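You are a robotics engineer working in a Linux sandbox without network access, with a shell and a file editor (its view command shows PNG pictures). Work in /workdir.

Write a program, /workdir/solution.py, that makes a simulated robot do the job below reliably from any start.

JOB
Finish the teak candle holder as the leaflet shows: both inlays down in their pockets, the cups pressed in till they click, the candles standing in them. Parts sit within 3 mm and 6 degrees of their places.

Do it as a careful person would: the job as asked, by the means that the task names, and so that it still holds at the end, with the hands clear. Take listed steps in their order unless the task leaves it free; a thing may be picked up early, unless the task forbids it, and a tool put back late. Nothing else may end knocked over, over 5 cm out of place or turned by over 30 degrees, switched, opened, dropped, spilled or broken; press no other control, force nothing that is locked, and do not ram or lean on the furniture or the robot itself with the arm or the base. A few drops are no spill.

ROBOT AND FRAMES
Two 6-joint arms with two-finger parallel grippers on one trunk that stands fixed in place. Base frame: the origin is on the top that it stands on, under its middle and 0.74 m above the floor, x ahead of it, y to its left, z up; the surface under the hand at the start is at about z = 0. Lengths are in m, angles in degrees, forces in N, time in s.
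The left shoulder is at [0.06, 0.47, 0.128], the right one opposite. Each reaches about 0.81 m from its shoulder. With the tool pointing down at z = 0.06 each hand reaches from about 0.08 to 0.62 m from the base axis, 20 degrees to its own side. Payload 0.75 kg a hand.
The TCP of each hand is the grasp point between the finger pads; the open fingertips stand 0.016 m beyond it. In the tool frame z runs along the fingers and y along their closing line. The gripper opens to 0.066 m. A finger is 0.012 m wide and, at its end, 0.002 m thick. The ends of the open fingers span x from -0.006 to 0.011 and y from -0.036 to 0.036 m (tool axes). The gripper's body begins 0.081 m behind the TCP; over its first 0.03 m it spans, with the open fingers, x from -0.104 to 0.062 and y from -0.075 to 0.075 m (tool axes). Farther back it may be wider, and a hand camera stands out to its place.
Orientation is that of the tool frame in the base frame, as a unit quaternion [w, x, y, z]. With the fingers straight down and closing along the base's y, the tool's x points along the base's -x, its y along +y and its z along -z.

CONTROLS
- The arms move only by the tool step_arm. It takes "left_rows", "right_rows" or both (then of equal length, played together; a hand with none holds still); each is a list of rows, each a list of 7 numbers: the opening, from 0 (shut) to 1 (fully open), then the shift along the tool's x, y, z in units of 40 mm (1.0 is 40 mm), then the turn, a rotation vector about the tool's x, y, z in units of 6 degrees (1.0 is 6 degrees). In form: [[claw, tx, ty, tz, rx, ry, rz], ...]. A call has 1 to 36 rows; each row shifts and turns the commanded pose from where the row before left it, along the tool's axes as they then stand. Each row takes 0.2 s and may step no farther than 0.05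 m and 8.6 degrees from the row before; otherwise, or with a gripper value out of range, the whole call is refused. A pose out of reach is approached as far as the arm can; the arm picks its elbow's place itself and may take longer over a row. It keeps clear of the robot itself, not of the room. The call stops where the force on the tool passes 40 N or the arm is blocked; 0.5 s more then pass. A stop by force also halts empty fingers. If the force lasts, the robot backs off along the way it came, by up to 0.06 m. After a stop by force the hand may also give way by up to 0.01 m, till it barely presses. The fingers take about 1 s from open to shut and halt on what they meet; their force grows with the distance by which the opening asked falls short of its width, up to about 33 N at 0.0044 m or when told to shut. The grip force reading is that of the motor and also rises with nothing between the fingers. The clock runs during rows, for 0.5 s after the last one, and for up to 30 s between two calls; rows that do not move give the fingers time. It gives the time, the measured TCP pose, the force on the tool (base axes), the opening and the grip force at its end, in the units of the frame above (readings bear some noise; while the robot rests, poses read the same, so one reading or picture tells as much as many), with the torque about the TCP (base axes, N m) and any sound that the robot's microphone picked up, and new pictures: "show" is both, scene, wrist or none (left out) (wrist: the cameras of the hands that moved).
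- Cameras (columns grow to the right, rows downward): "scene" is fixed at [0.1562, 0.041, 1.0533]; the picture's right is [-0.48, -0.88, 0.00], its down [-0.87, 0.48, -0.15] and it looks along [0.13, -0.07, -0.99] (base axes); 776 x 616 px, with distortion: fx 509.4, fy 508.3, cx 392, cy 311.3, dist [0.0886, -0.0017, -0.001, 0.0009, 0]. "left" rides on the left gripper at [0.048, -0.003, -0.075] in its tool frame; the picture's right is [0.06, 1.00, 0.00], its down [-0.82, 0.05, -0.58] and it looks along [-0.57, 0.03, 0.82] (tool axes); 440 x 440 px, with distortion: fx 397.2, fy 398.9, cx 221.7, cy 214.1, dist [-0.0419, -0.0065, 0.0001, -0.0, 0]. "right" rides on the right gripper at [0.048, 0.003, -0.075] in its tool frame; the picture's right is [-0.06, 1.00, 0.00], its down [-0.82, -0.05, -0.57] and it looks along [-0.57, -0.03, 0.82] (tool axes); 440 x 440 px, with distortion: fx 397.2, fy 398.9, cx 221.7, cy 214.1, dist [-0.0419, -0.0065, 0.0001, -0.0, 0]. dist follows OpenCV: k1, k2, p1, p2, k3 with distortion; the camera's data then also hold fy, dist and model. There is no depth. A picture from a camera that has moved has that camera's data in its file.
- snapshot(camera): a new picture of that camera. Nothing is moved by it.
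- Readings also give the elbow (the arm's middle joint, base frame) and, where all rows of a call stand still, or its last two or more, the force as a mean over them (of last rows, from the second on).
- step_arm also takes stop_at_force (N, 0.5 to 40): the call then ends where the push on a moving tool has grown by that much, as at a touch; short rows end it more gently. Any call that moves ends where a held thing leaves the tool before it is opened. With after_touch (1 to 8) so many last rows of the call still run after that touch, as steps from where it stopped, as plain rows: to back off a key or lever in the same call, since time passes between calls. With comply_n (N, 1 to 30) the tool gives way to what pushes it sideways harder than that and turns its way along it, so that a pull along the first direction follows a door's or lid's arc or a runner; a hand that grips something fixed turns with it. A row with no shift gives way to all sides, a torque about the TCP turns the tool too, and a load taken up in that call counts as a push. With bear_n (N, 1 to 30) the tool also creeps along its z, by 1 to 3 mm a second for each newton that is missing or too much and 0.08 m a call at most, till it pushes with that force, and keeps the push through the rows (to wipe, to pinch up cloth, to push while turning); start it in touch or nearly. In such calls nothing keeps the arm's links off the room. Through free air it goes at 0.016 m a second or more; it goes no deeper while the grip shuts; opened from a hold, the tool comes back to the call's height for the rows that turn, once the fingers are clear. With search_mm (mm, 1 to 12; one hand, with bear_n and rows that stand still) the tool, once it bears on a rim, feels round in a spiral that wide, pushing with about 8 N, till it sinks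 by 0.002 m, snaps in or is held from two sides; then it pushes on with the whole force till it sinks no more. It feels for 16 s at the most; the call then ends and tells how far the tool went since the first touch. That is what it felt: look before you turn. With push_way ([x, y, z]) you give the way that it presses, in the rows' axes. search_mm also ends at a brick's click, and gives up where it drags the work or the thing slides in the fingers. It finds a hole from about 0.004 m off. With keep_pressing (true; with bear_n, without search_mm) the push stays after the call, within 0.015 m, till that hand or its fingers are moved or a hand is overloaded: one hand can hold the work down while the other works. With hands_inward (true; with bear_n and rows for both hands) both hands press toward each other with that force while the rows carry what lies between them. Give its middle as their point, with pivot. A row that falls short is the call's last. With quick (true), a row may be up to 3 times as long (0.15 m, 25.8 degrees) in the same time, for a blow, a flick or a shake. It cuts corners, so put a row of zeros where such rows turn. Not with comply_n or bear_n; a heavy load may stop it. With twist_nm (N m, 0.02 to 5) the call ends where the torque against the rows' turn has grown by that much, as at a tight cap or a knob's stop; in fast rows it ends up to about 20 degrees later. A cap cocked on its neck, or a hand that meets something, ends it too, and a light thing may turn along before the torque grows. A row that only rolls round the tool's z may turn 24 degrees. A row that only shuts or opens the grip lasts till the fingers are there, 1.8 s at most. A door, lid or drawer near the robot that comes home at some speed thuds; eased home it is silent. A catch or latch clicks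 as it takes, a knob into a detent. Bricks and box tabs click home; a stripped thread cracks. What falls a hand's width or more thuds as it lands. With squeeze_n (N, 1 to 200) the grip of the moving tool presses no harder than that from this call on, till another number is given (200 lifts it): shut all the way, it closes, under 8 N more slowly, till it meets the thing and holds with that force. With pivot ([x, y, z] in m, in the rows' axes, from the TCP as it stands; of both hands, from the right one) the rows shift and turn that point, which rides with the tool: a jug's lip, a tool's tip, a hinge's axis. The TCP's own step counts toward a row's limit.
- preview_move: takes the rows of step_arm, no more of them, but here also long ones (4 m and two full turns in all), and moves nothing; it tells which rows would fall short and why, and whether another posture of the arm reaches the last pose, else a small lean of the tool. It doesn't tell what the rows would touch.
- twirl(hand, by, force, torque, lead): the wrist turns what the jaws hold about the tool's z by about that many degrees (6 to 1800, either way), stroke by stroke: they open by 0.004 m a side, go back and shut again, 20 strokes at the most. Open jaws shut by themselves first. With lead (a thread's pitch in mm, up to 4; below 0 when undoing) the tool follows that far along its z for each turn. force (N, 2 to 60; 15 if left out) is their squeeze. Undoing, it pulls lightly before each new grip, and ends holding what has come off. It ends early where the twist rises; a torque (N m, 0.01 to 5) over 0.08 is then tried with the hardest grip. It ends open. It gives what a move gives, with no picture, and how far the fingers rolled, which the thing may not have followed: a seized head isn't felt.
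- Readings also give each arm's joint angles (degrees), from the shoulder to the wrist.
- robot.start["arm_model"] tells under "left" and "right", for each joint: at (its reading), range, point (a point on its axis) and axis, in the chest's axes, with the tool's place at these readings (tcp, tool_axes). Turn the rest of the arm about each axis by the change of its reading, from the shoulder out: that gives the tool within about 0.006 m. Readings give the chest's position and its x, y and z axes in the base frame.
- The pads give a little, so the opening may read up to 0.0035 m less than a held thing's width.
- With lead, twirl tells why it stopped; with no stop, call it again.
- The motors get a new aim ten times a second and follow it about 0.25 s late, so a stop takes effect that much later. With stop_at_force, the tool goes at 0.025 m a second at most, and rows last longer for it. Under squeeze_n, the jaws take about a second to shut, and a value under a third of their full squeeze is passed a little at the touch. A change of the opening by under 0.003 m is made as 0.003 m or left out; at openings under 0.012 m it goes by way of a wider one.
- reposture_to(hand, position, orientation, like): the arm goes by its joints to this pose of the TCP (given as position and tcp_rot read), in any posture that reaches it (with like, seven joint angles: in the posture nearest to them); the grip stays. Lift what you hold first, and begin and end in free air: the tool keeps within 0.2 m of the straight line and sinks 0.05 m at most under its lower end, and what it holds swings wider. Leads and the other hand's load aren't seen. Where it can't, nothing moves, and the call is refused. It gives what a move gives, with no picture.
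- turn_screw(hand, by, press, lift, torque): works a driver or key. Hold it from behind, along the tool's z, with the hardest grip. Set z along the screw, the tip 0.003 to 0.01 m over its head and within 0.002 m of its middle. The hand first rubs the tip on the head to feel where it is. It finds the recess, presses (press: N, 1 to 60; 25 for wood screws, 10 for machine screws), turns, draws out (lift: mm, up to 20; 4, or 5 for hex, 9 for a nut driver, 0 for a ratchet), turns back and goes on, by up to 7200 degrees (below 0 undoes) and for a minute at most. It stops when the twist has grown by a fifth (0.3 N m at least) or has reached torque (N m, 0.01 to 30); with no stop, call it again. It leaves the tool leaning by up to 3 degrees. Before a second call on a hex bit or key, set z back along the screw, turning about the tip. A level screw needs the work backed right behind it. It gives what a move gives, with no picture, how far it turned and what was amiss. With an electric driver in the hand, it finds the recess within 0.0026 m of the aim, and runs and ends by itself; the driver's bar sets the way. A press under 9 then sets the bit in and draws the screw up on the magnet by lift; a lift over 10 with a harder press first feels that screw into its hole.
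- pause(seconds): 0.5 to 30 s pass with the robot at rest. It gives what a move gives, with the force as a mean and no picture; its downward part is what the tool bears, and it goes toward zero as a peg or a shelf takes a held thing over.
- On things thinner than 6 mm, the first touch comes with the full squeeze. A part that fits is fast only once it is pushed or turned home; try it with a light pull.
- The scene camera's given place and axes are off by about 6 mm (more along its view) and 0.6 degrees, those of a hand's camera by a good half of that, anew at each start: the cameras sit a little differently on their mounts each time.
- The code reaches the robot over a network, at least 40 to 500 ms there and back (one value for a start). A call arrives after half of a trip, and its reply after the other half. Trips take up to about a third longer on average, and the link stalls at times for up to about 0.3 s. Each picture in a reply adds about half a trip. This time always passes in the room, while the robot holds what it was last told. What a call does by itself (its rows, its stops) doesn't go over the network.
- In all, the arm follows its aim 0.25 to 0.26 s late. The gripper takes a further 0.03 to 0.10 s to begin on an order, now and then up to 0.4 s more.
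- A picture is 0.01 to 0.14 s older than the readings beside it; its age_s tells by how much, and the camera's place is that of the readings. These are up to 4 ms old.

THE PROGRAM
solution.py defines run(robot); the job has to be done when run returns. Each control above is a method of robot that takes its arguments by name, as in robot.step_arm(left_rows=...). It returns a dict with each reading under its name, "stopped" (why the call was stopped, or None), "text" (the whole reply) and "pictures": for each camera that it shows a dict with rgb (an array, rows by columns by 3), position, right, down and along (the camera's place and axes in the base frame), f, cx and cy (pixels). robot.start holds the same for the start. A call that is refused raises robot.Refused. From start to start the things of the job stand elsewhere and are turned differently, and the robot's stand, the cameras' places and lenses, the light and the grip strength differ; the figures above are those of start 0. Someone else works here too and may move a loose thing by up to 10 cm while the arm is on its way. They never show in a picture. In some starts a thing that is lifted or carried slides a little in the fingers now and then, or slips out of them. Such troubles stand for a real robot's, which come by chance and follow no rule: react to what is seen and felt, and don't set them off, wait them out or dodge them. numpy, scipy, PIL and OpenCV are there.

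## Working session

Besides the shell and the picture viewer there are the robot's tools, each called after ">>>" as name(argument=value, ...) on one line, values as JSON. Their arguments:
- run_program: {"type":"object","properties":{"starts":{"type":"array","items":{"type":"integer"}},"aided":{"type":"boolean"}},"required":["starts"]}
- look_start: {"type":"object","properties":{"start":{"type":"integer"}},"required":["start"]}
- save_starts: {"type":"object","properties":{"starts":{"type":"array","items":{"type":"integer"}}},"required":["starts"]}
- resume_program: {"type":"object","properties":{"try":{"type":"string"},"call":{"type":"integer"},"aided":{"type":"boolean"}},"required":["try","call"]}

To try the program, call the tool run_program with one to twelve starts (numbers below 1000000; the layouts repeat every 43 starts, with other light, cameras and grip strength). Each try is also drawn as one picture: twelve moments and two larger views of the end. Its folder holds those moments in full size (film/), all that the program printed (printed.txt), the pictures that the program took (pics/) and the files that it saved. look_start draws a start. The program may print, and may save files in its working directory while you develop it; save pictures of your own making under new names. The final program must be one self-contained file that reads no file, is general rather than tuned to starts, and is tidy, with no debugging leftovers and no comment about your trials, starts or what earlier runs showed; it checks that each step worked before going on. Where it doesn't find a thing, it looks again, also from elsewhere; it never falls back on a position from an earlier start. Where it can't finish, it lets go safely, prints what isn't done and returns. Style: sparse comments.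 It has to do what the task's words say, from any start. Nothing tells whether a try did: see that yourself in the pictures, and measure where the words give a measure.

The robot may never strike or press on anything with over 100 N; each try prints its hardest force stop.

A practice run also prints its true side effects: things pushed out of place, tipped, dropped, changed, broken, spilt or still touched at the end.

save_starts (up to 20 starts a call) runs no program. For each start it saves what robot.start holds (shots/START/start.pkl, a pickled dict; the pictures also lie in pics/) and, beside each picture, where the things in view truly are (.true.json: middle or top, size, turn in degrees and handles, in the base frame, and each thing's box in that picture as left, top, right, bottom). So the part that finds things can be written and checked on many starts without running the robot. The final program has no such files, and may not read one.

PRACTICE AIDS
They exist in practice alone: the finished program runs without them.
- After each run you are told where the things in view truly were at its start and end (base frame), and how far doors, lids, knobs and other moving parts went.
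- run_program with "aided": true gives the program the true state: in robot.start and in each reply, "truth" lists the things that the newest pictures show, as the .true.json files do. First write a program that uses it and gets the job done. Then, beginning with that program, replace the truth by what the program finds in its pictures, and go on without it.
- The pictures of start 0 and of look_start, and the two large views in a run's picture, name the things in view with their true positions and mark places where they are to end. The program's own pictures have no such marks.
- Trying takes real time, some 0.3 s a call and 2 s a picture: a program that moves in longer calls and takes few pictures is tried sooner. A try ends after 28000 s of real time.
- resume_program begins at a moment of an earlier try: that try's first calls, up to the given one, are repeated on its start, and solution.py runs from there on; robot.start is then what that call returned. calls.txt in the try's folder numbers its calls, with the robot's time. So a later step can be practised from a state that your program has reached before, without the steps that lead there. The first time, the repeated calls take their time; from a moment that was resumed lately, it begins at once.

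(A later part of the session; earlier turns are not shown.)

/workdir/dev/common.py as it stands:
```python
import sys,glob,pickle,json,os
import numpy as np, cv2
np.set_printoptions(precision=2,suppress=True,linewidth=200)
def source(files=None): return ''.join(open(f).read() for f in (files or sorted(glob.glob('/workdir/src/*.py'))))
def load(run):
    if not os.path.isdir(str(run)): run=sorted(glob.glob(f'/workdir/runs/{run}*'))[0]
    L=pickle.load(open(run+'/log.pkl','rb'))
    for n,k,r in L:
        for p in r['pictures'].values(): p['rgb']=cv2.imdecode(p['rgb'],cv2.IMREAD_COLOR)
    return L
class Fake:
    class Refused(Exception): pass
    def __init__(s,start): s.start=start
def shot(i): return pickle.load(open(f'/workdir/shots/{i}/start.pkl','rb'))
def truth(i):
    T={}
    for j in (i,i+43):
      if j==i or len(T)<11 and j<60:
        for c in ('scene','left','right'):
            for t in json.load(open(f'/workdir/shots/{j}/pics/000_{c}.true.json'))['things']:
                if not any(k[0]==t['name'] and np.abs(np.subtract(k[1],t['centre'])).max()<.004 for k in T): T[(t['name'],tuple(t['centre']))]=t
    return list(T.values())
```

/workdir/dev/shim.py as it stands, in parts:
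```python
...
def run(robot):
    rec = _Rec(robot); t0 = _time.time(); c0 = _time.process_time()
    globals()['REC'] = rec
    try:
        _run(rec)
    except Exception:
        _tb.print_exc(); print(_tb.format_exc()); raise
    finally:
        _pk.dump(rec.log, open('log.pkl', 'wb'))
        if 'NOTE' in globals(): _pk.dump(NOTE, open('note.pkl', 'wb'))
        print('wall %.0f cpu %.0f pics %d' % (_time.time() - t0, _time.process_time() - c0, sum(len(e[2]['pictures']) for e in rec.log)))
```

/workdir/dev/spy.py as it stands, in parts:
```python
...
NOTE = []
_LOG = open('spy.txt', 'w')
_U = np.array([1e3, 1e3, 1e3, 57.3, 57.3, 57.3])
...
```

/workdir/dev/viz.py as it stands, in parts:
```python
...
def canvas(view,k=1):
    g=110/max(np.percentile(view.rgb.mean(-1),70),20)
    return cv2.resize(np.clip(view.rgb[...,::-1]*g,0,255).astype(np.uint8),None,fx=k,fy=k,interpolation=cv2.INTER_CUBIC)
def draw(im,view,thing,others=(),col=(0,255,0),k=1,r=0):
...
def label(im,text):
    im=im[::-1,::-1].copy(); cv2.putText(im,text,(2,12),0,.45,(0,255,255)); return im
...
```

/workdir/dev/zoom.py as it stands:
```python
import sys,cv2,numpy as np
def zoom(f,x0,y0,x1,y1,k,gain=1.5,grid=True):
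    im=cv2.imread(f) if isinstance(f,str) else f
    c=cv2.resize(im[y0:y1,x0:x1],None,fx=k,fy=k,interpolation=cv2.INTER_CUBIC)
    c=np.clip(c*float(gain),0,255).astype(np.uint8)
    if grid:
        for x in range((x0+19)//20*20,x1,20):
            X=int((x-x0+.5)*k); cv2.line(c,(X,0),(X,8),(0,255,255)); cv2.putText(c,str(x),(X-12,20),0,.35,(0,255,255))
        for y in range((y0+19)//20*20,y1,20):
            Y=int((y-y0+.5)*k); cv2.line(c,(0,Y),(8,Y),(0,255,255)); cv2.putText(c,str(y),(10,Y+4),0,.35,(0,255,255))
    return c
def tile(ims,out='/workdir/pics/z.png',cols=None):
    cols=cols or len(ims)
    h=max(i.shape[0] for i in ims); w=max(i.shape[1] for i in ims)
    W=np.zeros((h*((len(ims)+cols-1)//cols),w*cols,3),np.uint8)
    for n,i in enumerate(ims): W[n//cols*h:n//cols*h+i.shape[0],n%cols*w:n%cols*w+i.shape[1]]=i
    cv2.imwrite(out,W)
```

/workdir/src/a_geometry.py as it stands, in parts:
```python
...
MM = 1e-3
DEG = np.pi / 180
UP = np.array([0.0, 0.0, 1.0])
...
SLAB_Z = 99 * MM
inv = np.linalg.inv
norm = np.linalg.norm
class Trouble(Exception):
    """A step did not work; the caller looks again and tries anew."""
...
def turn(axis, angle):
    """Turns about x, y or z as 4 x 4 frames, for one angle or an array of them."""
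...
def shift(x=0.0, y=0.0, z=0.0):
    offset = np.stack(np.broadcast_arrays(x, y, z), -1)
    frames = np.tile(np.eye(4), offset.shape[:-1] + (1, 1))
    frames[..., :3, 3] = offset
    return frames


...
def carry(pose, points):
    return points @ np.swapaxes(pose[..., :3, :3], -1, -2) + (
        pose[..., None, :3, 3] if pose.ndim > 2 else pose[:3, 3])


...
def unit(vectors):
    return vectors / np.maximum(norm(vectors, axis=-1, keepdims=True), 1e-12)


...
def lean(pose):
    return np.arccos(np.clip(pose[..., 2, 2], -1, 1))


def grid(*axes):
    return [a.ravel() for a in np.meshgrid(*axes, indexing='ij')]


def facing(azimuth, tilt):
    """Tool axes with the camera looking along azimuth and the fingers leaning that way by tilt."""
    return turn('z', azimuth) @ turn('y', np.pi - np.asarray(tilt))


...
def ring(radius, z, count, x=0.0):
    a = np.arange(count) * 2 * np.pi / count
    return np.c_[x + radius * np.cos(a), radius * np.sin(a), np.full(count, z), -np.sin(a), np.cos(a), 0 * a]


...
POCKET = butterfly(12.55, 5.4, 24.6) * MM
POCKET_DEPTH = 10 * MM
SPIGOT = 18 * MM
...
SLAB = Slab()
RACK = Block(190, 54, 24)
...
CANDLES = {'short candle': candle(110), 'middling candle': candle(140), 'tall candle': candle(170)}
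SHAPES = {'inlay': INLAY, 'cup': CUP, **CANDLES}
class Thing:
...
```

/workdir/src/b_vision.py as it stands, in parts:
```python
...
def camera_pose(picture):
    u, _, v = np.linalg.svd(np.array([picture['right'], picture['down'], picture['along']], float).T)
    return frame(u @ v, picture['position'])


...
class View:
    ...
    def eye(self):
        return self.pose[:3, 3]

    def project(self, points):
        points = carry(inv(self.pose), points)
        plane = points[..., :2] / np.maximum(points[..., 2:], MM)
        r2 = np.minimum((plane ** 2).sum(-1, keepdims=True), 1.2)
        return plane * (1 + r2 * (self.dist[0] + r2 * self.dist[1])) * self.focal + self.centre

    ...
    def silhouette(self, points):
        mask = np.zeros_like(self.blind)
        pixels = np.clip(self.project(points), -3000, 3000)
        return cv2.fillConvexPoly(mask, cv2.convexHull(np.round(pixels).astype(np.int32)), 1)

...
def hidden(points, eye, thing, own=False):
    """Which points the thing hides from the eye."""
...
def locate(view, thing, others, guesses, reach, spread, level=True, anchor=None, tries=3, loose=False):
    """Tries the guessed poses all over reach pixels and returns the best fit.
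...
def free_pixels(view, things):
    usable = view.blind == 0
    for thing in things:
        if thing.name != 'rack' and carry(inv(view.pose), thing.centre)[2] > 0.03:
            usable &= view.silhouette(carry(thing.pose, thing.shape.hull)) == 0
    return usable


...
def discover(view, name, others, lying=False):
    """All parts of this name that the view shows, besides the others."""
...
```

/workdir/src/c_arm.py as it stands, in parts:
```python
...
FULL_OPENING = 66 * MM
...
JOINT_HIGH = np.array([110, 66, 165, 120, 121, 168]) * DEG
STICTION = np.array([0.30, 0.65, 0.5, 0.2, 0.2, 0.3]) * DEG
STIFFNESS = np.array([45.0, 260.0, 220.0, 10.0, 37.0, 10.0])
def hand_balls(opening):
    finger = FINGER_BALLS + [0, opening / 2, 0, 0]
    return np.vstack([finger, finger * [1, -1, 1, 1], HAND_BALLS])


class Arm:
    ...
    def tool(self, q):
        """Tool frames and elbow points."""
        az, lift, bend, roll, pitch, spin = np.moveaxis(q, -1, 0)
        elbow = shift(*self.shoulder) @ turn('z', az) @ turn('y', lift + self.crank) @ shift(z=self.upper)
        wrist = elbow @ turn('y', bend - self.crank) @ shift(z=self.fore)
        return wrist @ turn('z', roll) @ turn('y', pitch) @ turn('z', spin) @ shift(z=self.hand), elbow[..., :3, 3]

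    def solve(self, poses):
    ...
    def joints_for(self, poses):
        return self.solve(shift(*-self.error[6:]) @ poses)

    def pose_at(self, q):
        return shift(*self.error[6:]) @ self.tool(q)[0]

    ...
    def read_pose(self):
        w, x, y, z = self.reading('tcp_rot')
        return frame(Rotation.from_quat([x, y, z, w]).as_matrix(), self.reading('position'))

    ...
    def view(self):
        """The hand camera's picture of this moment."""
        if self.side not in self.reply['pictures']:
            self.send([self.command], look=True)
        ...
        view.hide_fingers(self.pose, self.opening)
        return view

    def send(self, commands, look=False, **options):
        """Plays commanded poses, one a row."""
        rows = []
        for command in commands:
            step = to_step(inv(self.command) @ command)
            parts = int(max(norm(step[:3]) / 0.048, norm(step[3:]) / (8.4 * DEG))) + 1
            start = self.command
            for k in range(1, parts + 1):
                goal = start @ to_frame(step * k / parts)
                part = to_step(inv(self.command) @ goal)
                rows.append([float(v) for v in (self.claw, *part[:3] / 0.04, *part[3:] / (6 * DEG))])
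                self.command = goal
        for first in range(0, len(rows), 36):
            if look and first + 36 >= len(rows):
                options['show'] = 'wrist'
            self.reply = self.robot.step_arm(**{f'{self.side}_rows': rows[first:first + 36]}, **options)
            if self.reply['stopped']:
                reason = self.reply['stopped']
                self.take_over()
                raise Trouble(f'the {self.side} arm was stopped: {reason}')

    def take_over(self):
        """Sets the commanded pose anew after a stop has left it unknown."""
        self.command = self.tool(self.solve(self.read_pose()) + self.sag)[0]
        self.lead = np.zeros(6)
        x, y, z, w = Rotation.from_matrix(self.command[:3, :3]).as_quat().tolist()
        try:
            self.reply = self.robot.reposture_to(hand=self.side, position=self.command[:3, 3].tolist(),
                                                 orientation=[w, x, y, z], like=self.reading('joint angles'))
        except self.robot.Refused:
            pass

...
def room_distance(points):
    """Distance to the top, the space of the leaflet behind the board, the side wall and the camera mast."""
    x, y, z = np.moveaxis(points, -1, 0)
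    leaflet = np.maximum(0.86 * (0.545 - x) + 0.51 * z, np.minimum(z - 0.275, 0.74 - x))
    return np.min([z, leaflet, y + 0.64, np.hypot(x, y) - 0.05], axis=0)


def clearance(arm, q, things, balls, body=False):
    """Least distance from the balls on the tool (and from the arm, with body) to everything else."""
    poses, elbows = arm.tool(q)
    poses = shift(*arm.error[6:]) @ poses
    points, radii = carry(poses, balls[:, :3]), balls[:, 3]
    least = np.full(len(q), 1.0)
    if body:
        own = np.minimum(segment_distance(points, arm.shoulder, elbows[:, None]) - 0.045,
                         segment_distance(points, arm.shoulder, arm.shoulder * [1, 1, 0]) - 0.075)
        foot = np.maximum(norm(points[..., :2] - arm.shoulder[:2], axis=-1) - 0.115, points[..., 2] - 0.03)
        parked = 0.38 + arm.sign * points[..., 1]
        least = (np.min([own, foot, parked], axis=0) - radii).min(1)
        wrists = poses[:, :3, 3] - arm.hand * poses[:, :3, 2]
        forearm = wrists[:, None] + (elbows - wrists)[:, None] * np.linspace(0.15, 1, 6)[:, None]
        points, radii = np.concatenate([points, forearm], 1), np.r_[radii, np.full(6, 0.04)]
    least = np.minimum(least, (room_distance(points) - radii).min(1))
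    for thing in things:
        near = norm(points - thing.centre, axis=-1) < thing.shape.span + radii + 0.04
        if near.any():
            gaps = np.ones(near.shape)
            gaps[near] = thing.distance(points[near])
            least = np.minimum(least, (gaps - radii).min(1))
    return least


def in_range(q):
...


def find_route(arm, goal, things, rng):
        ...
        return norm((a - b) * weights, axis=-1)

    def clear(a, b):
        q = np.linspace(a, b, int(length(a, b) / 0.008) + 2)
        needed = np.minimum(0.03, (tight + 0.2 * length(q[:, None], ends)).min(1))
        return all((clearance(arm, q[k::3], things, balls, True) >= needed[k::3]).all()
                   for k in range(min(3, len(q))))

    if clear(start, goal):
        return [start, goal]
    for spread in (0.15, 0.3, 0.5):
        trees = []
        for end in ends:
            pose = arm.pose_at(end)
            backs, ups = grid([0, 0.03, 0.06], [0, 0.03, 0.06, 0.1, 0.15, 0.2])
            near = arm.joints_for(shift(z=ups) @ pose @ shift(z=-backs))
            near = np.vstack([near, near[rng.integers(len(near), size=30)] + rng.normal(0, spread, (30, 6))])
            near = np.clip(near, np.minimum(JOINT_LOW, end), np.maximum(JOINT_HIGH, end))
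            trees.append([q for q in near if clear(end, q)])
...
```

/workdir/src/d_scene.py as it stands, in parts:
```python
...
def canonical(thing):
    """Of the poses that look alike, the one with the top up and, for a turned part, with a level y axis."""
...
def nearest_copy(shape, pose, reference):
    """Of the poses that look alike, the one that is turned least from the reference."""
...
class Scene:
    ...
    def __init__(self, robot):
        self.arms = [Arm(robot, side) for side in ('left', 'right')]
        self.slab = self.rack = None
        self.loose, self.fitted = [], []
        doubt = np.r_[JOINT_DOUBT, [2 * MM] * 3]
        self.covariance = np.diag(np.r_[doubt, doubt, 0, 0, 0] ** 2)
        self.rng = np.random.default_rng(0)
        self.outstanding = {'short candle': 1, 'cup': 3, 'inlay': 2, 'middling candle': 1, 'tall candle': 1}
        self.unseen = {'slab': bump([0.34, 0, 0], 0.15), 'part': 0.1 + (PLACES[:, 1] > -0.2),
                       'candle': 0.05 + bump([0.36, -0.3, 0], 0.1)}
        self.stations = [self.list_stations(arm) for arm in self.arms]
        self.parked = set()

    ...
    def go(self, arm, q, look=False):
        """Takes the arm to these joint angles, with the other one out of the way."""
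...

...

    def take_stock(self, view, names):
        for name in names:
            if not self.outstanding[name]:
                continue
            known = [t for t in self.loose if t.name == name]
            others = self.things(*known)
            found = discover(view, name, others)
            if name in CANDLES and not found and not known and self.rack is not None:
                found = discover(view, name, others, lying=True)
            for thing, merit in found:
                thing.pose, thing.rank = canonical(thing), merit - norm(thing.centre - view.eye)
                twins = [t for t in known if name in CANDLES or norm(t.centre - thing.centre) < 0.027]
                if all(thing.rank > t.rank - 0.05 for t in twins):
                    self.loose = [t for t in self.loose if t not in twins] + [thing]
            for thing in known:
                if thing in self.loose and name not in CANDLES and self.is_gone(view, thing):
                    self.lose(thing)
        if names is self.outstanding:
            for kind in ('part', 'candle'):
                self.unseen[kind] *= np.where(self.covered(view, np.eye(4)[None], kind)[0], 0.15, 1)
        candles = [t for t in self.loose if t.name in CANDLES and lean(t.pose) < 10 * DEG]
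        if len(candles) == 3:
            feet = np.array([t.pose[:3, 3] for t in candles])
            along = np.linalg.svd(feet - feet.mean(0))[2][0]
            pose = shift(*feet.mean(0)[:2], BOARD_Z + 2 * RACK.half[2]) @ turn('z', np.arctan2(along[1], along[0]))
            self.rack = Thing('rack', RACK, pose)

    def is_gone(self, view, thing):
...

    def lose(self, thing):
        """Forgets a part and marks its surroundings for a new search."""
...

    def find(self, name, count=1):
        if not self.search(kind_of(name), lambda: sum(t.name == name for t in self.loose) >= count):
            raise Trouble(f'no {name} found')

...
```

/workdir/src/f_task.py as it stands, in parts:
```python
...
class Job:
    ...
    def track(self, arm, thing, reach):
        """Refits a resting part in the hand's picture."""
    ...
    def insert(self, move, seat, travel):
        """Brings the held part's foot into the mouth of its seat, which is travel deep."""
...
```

View /workdir/runs/009_start14/film.png

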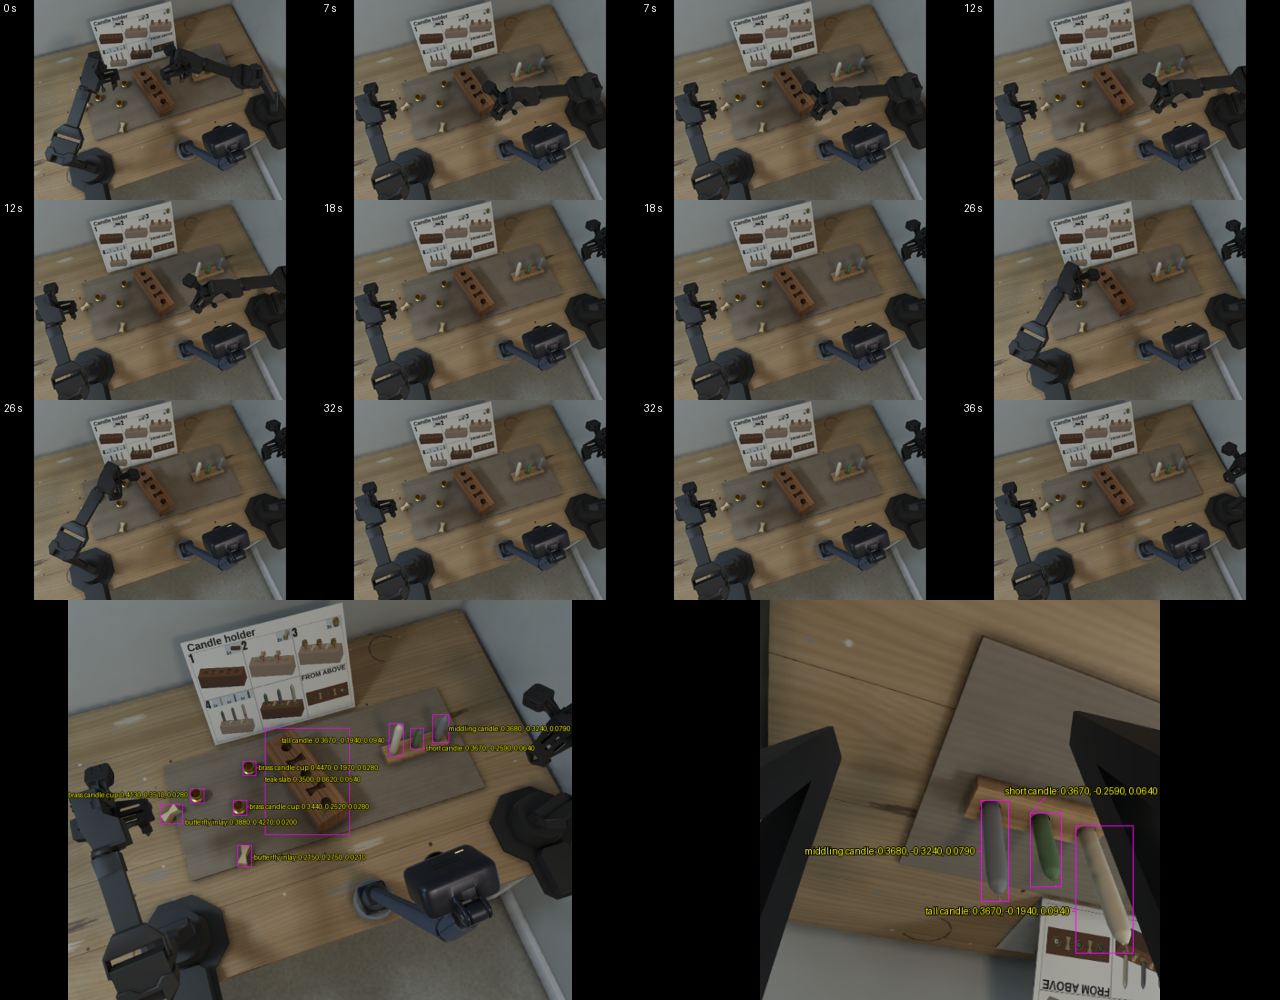

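```bash
cd /workdir && cat > /tmp/a.py <<'E'
import sys; sys.path.insert(0,'dev')
from common import *
exec(source()); exec(open('dev/viz.py').read())
ims=[]
for s in range(0,60):
    st=shot(s); p=st['pictures']['scene']
    T=truth(s)
    lf=[t for t in T if 'leaflet' in t['name']]; bd=[t for t in T if 'board' in t['name']]
    print(s,np.array(p['position']),np.array(p['along']),round(p['f']),p['rgb'].shape[:2],[(t['centre'],t['yaw']) for t in lf+bd])
    if s in (0,14,30,5,9,21):
        v=View(p,camera_pose(p)); im=canvas(v)
        for y,c in ((-0.58,(0,0,255)),(-0.64,(0,255,0))):
            for u in v.project(np.c_[np.linspace(-.3,.8,50),np.full(50,y),np.zeros(50)]):
                cv2.circle(im,(int(u[0]),int(u[1])),1,c,-1)
        ims.append(cv2.resize(im,(640,508)))
cv2.imwrite('pics/z.png',np.vstack([np.hstack(ims[:3]),np.hstack(ims[3:])]))
E
python3 /tmp/a.py | head -24
```

```text
0 [0.16 0.04 1.05] [ 0.13 -0.07 -0.99] 509 (616, 776) [([0.661, -0.09, 0.133], -92.0), ([0.353, -0.074, 0.017], -88.0)]
1 [-0.2  -0.07  1.35] [ 0.38  0.05 -0.92] 814 (616, 776) [([0.659, -0.012, 0.133], -88.0), ([0.369, 0.002, 0.017], -90.0)]
2 [ 0.12 -0.14  1.06] [ 0.23  0.13 -0.96] 599 (616, 776) [([0.662, -0.065, 0.133], -90.0), ([0.369, -0.074, 0.017], -91.0)]
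3 [ 0.11 -0.16  1.07] [ 0.22  0.2  -0.96] 602 (616, 776) [([0.662, -0.015, 0.133], -90.0), ([0.37, -0.041, 0.017], -90.0)]
4 [-0.48  1.02  1.25] [ 0.45 -0.62 -0.65] 814 (616, 776) [([0.662, -0.015, 0.133], -90.0), ([0.356, -0.004, 0.017], -92.0)]
5 [-0.43  1.    1.24] [ 0.44 -0.62 -0.65] 814 (616, 776) [([0.665, 0.003, 0.133], -90.0), ([0.368, -0.024, 0.017], -88.0)]
6 [-0.19  0.95  1.39] [ 0.3  -0.58 -0.75] 814 (616, 776) [([0.662, 0.039, 0.133], -88.0), ([0.348, -0.006, 0.017], -89.0)]
7 [0.12 0.28 1.03] [ 0.16 -0.28 -0.95] 467 (616, 776) [([0.662, -0.015, 0.133], -90.0), ([0.357, -0.025, 0.017], -93.0)]
8 [ 0.12 -0.5   0.89] [ 0.19  0.53 -0.83] 711 (616, 776) [([0.662, -0.015, 0.133], -90.0), ([0.374, -0.013, 0.017], -90.0)]
9 [0.05 0.11 1.05] [ 0.18 -0.18 -0.97] 480 (616, 776) [([0.668, -0.029, 0.133], -90.0), ([0.369, -0.067, 0.017], -89.0)]
10 [0.12 0.82 0.49] [ 0.31 -0.85 -0.42] 716 (616, 776) [([0.667, 0.006, 0.133], -89.0), ([0.376, -0.018, 0.017], -90.0)]
11 [-0.   -0.07  1.01] [ 0.36  0.11 -0.93] 614 (616, 776) [([0.662, 0.035, 0.133], -90.0), ([0.372, 0.017, 0.017], -90.0)]
12 [-0.04 -0.35  1.37] [ 0.25  0.3  -0.92] 814 (616, 776) [([0.665, 0.076, 0.133], -89.0), ([0.372, -0.015, 0.017], -90.0)]
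13 [-0.01 -0.11  1.4 ] [ 0.24  0.05 -0.97] 814 (616, 776) [([0.662, -0.027, 0.133], -90.0), ([0.369, -0.047, 0.017], -89.0)]
14 [-0.22  0.21  1.35] [ 0.36 -0.12 -0.93] 814 (616, 776) [([0.652, 0.056, 0.133], -91.0), ([0.367, 0.011, 0.017], -90.0)]
15 [ 0.08 -0.17  1.03] [ 0.3   0.19 -0.94] 649 (616, 776) [([0.666, -0.056, 0.133], -91.0), ([0.372, -0.015, 0.017], -90.0)]
16 [-0.22  0.88  1.5 ] [ 0.29 -0.53 -0.8 ] 814 (616, 776) [([0.642, 0.032, 0.133], -90.0), ([0.348, -0.051, 0.017], -91.0)]
17 [-0.08  0.03  1.38] [ 0.27 -0.02 -0.96] 814 (616, 776) [([0.662, -0.033, 0.133], -92.0), ([0.365, 0.003, 0.017], -91.0)]
18 [-0.07 -0.23  1.44] [ 0.22  0.22 -0.95] 814 (616, 776) [([0.367, 0.043, 0.017], -89.0)]
19 [-1.14  1.89  1.54] [ 0.52 -0.69 -0.51] 814 (616, 776) [([0.662, -0.015, 0.133], -90.0), ([0.368, -0.028, 0.017], -92.0)]
20 [-0.07  0.32  1.36] [ 0.27 -0.21 -0.94] 729 (616, 776) [([0.658, -0.03, 0.133], -90.0), ([0.372, -0.065, 0.017], -90.0)]
21 [-0.03 -0.3   1.39] [ 0.22  0.26 -0.94] 814 (616, 776) [([0.662, -0.015, 0.133], -90.0), ([0.365, -0.036, 0.017], -91.0)]
22 [-0.06 -0.33  1.34] [ 0.26  0.3  -0.92] 814 (616, 776) [([0.664, 0.031, 0.133], -91.0), ([0.358, -0.012, 0.017], -90.0)]
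23 [ 0.11 -0.16  1.1 ] [ 0.19  0.09 -0.98] 626 (616, 776) [([0.373, -0.045, 0.017], -89.0)]
```

View /workdir/pics/z.png

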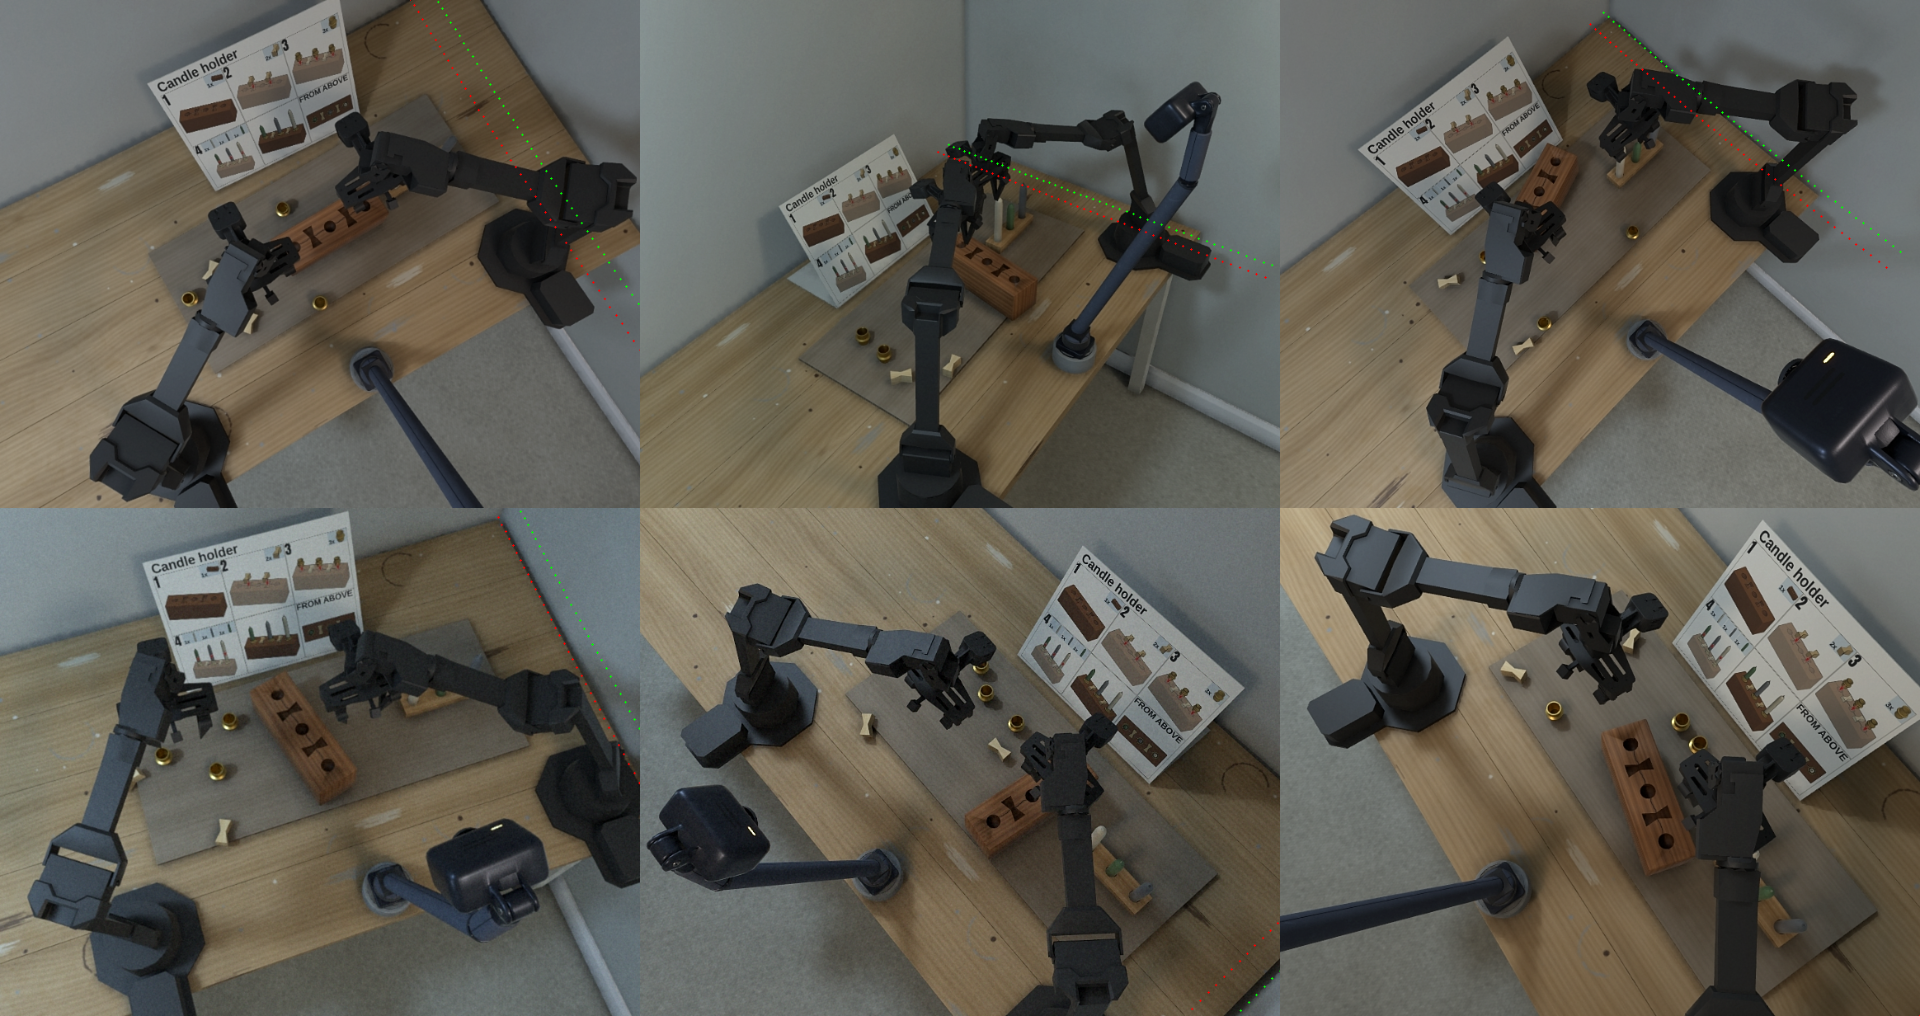

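```bash
cd /workdir && cat > /tmp/a.py <<'E'
import sys; sys.path.insert(0,'dev')
from common import *
exec(source()); exec(open('dev/viz.py').read())
ims=[]
X,Y=np.meshgrid(np.arange(.85,-.1,-.005),np.arange(-.45,-.8,-.004),indexing='ij')
for s in range(0,43):
    st=shot(s); p=st['pictures']['scene']
    v=View(p,camera_pose(p)); im=canvas(v)
    uv=v.project(np.stack([X,Y,0*X],-1)).astype(np.float32)
    o=cv2.remap(im,uv,None,cv2.INTER_LINEAR)
    o[::6,30]=(0,0,255); cv2.putText(o,str(s),(2,12),0,.45,(0,255,255)); ims.append(o)
ims+=[0*o]*2
cv2.imwrite('pics/z.png',np.vstack([np.hstack(ims[k:k+15]) for k in (0,15,30)]))
E
python3 /tmp/a.py | head -24
```

```text
(no output)
```

View /workdir/pics/z.png

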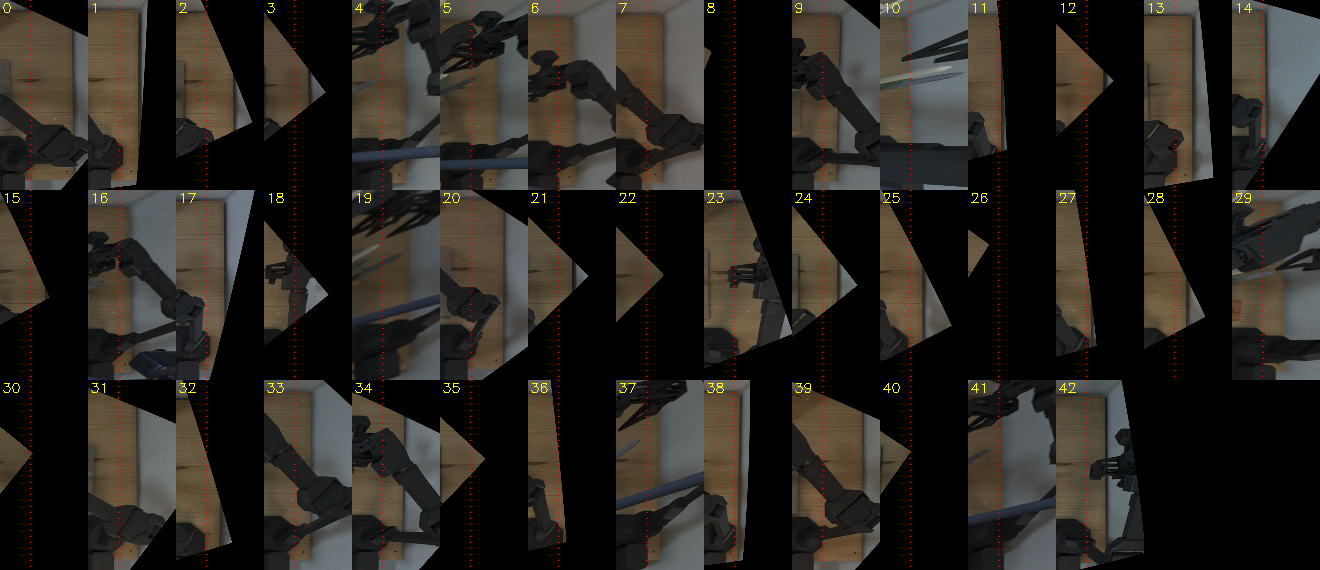

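```bash
cd /workdir && cat > dev/notes.py <<'E'
"""usage: notes.py rundir [call numbers or a-b] [tag=..] [k=1] -> pics/z.png"""
import sys; sys.path.insert(0,'/workdir/dev')
from common import *
exec(source()); exec(open('/workdir/dev/viz.py').read())
run=sys.argv[1]; opts=dict(a.split('=') for a in sys.argv[2:] if '=' in a)
want=set()
for a in sys.argv[2:]:
    if '=' not in a:
        lo,_,hi=a.partition('-'); want|=set(range(int(lo),int(hi or lo)+1))
if not os.path.isdir(run): run='/workdir/runs/'+run
L=pickle.load(open(run+'/log.pkl','rb')); N=pickle.load(open(run+'/note.pkl','rb')); k=float(opts.get('k',1)); ims=[]
last={}
for n in N:
    if (not want or n[0] in want) and opts.get('tag','') in n[1]: last[n[0]]=n
for c in sorted(want):
    if c not in last and c<len(L):
        for side,p in L[c][2]['pictures'].items():
            if side!='scene': last[c]=(c,'',side,np.eye(4),np.eye(4),0,[])
for call,tag,side,pose,mount,opening,things in [last[c] for c in sorted(last)]:
    p=dict(L[call][2]['pictures'][side]); p['rgb']=cv2.imdecode(p['rgb'],cv2.IMREAD_COLOR)
    v=View(p,pose@mount); im=canvas(v,k) if k!=1 else canvas(v)
    T=[Thing(n,{'slab':SLAB,'rack':RACK,**SHAPES}[n],q) for n,q in things]
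    if not opts.get('bare'):
      for t in T:
        if t.name!='rack' and carry(inv(v.pose),t.centre)[2]>.02: draw(im,v,t,[o for o in T if o is not t],k=k)
    if 'crop' in opts:
        u0,v0,w=[int(int(x)*k) for x in opts['crop'].split(',')]; im=im[v0:v0+w,u0:u0+w]
    ims.append(label(im,f'{call} {side[0]} {tag}'))
w=int(opts.get('w',4)); ims+=[0*ims[0]]*(-len(ims)%w if len(ims)>w else 0)
cv2.imwrite('/workdir/pics/z.png',np.vstack([np.hstack(ims[i:i+w]) for i in range(0,len(ims),w)]))
E
python3 dev/notes.py 009_start0 0-9 26 tag=look w=4
```

```text
(no output)
```

View /workdir/pics/z.png

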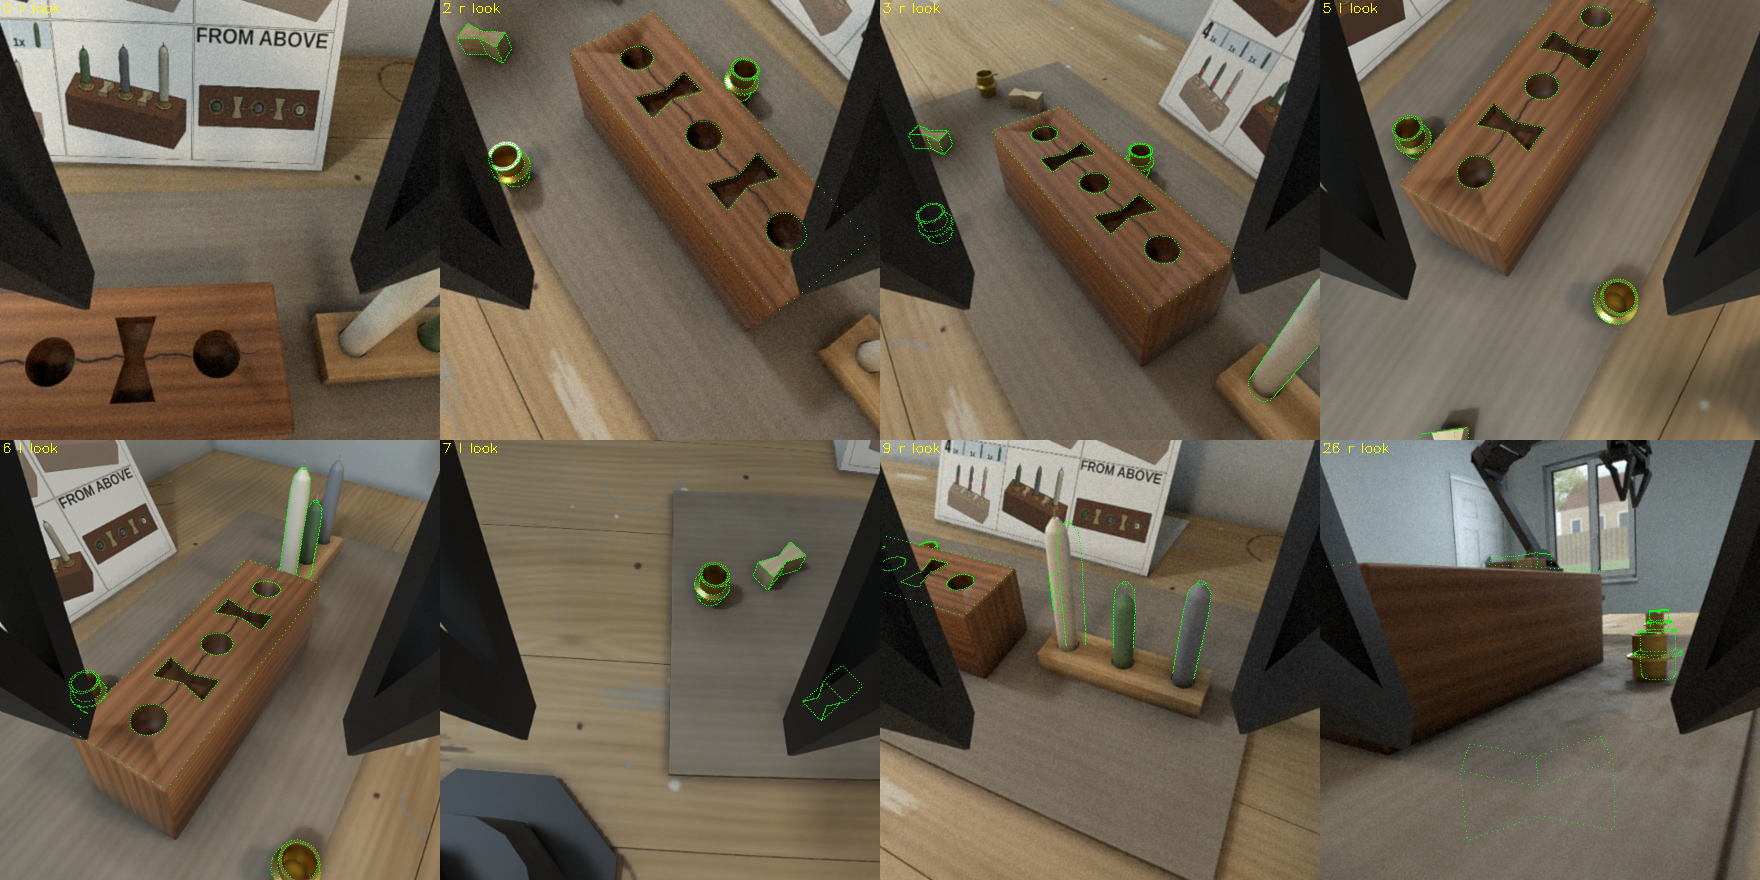

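```bash
cd /workdir && python3 - <<'E'
import re
def sub(f,a,b,n=1):
    s=open(f).read(); assert s.count(a)>=1,(f,a); open(f,'w').write(s.replace(a,b) if n==0 else s.replace(a,b,n))
sub('src/a_geometry.py','POCKET_DEPTH = 10 * MM','POCKET_DEPTH = 12 * MM')
sub('src/c_arm.py','y + 0.64','y + 0.57')
sub('src/c_arm.py','''        forearm = wrists[:, None] + (elbows - wrists)[:, None] * np.linspace(0.15, 1, 6)[:, None]
        points, radii = np.concatenate([points, forearm], 1), np.r_[radii, np.full(6, 0.04)]
''','''        forearm = wrists[:, None] + (elbows - wrists)[:, None] * np.linspace(0.15, 1, 6)[:, None]
        crank = carry(turn('z', q[:, 0]) @ turn('y', q[:, 1]), arm.upper * UP[None]) + arm.shoulder
        points, radii = np.concatenate([points, forearm, crank], 1), np.r_[radii, np.full(6, 0.04), 0.05]
''')
sub('src/c_arm.py','''    if clear(start, goal):
        return [start, goal]
''','''    poses = arm.pose_at(ends)
    rises = np.maximum(0, SAFE_HEIGHT - (carry(poses, balls[:, :3])[..., 2] - balls[:, 3]).min(1))
    over = [start, *arm.joints_for(shift(z=rises) @ poses), goal]
    if norm((poses[0] - poses[1])[:2, 3]) > 0.1 and in_range(np.array(over[1:3])).all():
        if all(clear(a, b) for a, b in zip(over, over[1:])):
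            return over
    if clear(start, goal):
        return [start, goal]
''')
sub('src/c_arm.py','''STICTION =''','''SAFE_HEIGHT = SLAB_Z + 35 * MM
STICTION =''')
sub('src/c_arm.py','''                self.take_over()
                raise''','''                self.take_over(reason)
                raise''')
sub('src/c_arm.py','''    def take_over(self):
        """Sets the commanded pose anew after a stop has left it unknown."""
        self.command = self.tool(self.solve(self.read_pose()) + self.sag)[0]
        self.lead = np.zeros(6)
''','''    def take_over(self, reason):
        """Sets the commanded pose anew after a stop."""
        self.command, self.lead = self.read_pose(), np.zeros(6)
        if 'now the measured one' in reason:
            return
        self.command = self.tool(self.solve(self.command) + self.sag)[0]
''')
# scene
s=open('src/d_scene.py').read()
a=s.index('    def take_stock'); b=s.index('        if names is self.outstanding')
s=s[:a]+'''    def track(self, view, thing, reach):
        """Refits a resting part."""
        ray = thing.centre - view.eye
        guesses = [shift(*unit(ray) * depth) @ thing.pose for depth in np.linspace(-0.6, 0.6, 5) * reach]
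        tilt = (1.5 if lean(thing.pose) < 6 * DEG else 3) * DEG
        found = locate(view, thing, self.things(thing), guesses, reach * view.focal[0] / norm(ray),
                       [reach, reach, min(reach / 3, 3 * MM), tilt, tilt, 4 * DEG], level=False)
        pose = nearest_copy(thing.shape, found.pose, thing.pose)
        return pose if found.score > 0.45 and found.count > 25 else None

    def take_stock(self, view, names):
        for name in names:
            if not self.outstanding[name]:
                continue
            known = [t for t in self.loose if t.name == name]
            others = self.things(*known)
            found = discover(view, name, others)
            if name in CANDLES and not found and not known and self.rack is not None:
                found = discover(view, name, others, lying=True)
            for thing, merit in found:
                twins = [t for t in known if name in CANDLES or norm(t.centre - thing.centre) < 0.027]
                known = [t for t in known if t not in twins]
                self.loose = [t for t in self.loose if t not in twins[1:]] + [thing] * (not twins)
                rank = merit - norm(thing.centre - view.eye)
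                if not twins or rank > twins[0].rank - 0.05:
                    kept = twins[0] if twins else thing
                    kept.pose, kept.rank = canonical(thing), rank
            for thing in known:
                if name not in CANDLES and self.is_gone(view, thing):
                    self.lose(thing)
'''+s[b:]
s=s.replace("self.outstanding = {'short candle': 1, 'cup': 3, 'inlay': 2, 'middling candle': 1, 'tall candle': 1}",
 "self.outstanding = {**dict.fromkeys(CANDLES, 1), 'cup': 3, 'inlay': 2}")
s=s.replace('''    def find(self, name''','''    def peer(self, point, arms, near=None, distance=0.21, but=()):
        """Brings a hand camera to a clear view of the point from above, if possible near these joint angles."""
        azimuth, tilt, away = grid(np.arange(0, 360, 15) * DEG, np.arange(-45, 16, 10) * DEG,
                                   distance + np.array([0, 0.03, 0.07]))
        things, options = self.things(), []
        for arm in arms:
            tools = facing(azimuth, tilt)
            rays = tools[:, :3, :3] @ unit(arm.template.rays(arm.template.centre + [0, 20]))
            eyes = point - rays * away[:, None]
            tools[:, :3, 3] = eyes - tools[:, :3, :3] @ arm.mount[:3, 3]
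            q = arm.joints_for(tools)
            cost = (np.abs(q - (arm.q if near is None else near)) @ [1, 1, 1, 0.4, 0.4, 0.25] + 12 * (away - distance)
                    + 3 * np.abs(np.arccos(-rays[:, 2]) - 27 * DEG) + (arm in self.parked))
            for k in np.argsort(np.where(in_range(q), cost, np.inf))[:in_range(q).sum()]:
                around = point + 0.02 * ring(1, 0, 6)[:, :3]
                if clearance(arm, q[k][None], things, hand_balls(FULL_OPENING), True)[0] > 0.02:
                    covers = np.mean([hidden(around, eyes[k], t).mean() for t in self.things(*but)]) * len(things)
                    options.append((cost[k] + 6 * covers, arm, q[k]))
                    if not covers:
                        break
        if not options:
            raise Trouble('no place to look from')
        _, arm, q = min(options, key=lambda option: option[0])
        self.go(arm, q, look=True)
        return arm

    def find(self, name''')
open('src/d_scene.py','w').write(s)
sub('src/b_vision.py','''    usable = view.blind == 0
    for thing in things:
        if thing.name != 'rack' and carry(inv(view.pose), thing.centre)[2] > 0.03:
            usable &= view.silhouette(carry(thing.pose, thing.shape.hull)) == 0
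    return usable''','''    taken = view.blind.copy()
    for thing in things:
        if thing.name != 'rack' and carry(inv(view.pose), thing.centre)[2] > 0.03:
            grown = 17 if thing.name in CANDLES else 1
            taken |= cv2.dilate(view.silhouette(carry(thing.pose, thing.shape.hull)), np.ones((grown, grown)))
    return taken == 0''')
sub('dev/shim.py',"_tb.print_exc(); print(_tb.format_exc()); raise","print('CRASH', _tb.format_exc()[-160:]); open('spy.txt', 'a').write(_tb.format_exc())")
sub('dev/spy.py',"open('spy.txt', 'w')","open('spy.txt', 'a')")
E
grep -n "def plan_move" -A3 src/e_plan.py | head; cat dev/build.py
```

```text
78:def plan_move(scene, things, goals):
79-    """The best next move of one of the things: to one of the goals, or else to a spot for a new grasp."""
80-    name = things[0].name
81-    frames, kind_cost = grasps(name)
import sys,glob
args=sys.argv[1:]
files=sorted(glob.glob('/workdir/src/*.py'))
s=''.join(open(f).read() for f in files)
for a in args: s+=open(a if '/' in a else f'/workdir/dev/{a}.py').read()
open('/workdir/solution.py','w').write(s); compile(s,'solution.py','exec'); print(len(s.splitlines()),'lines')
```

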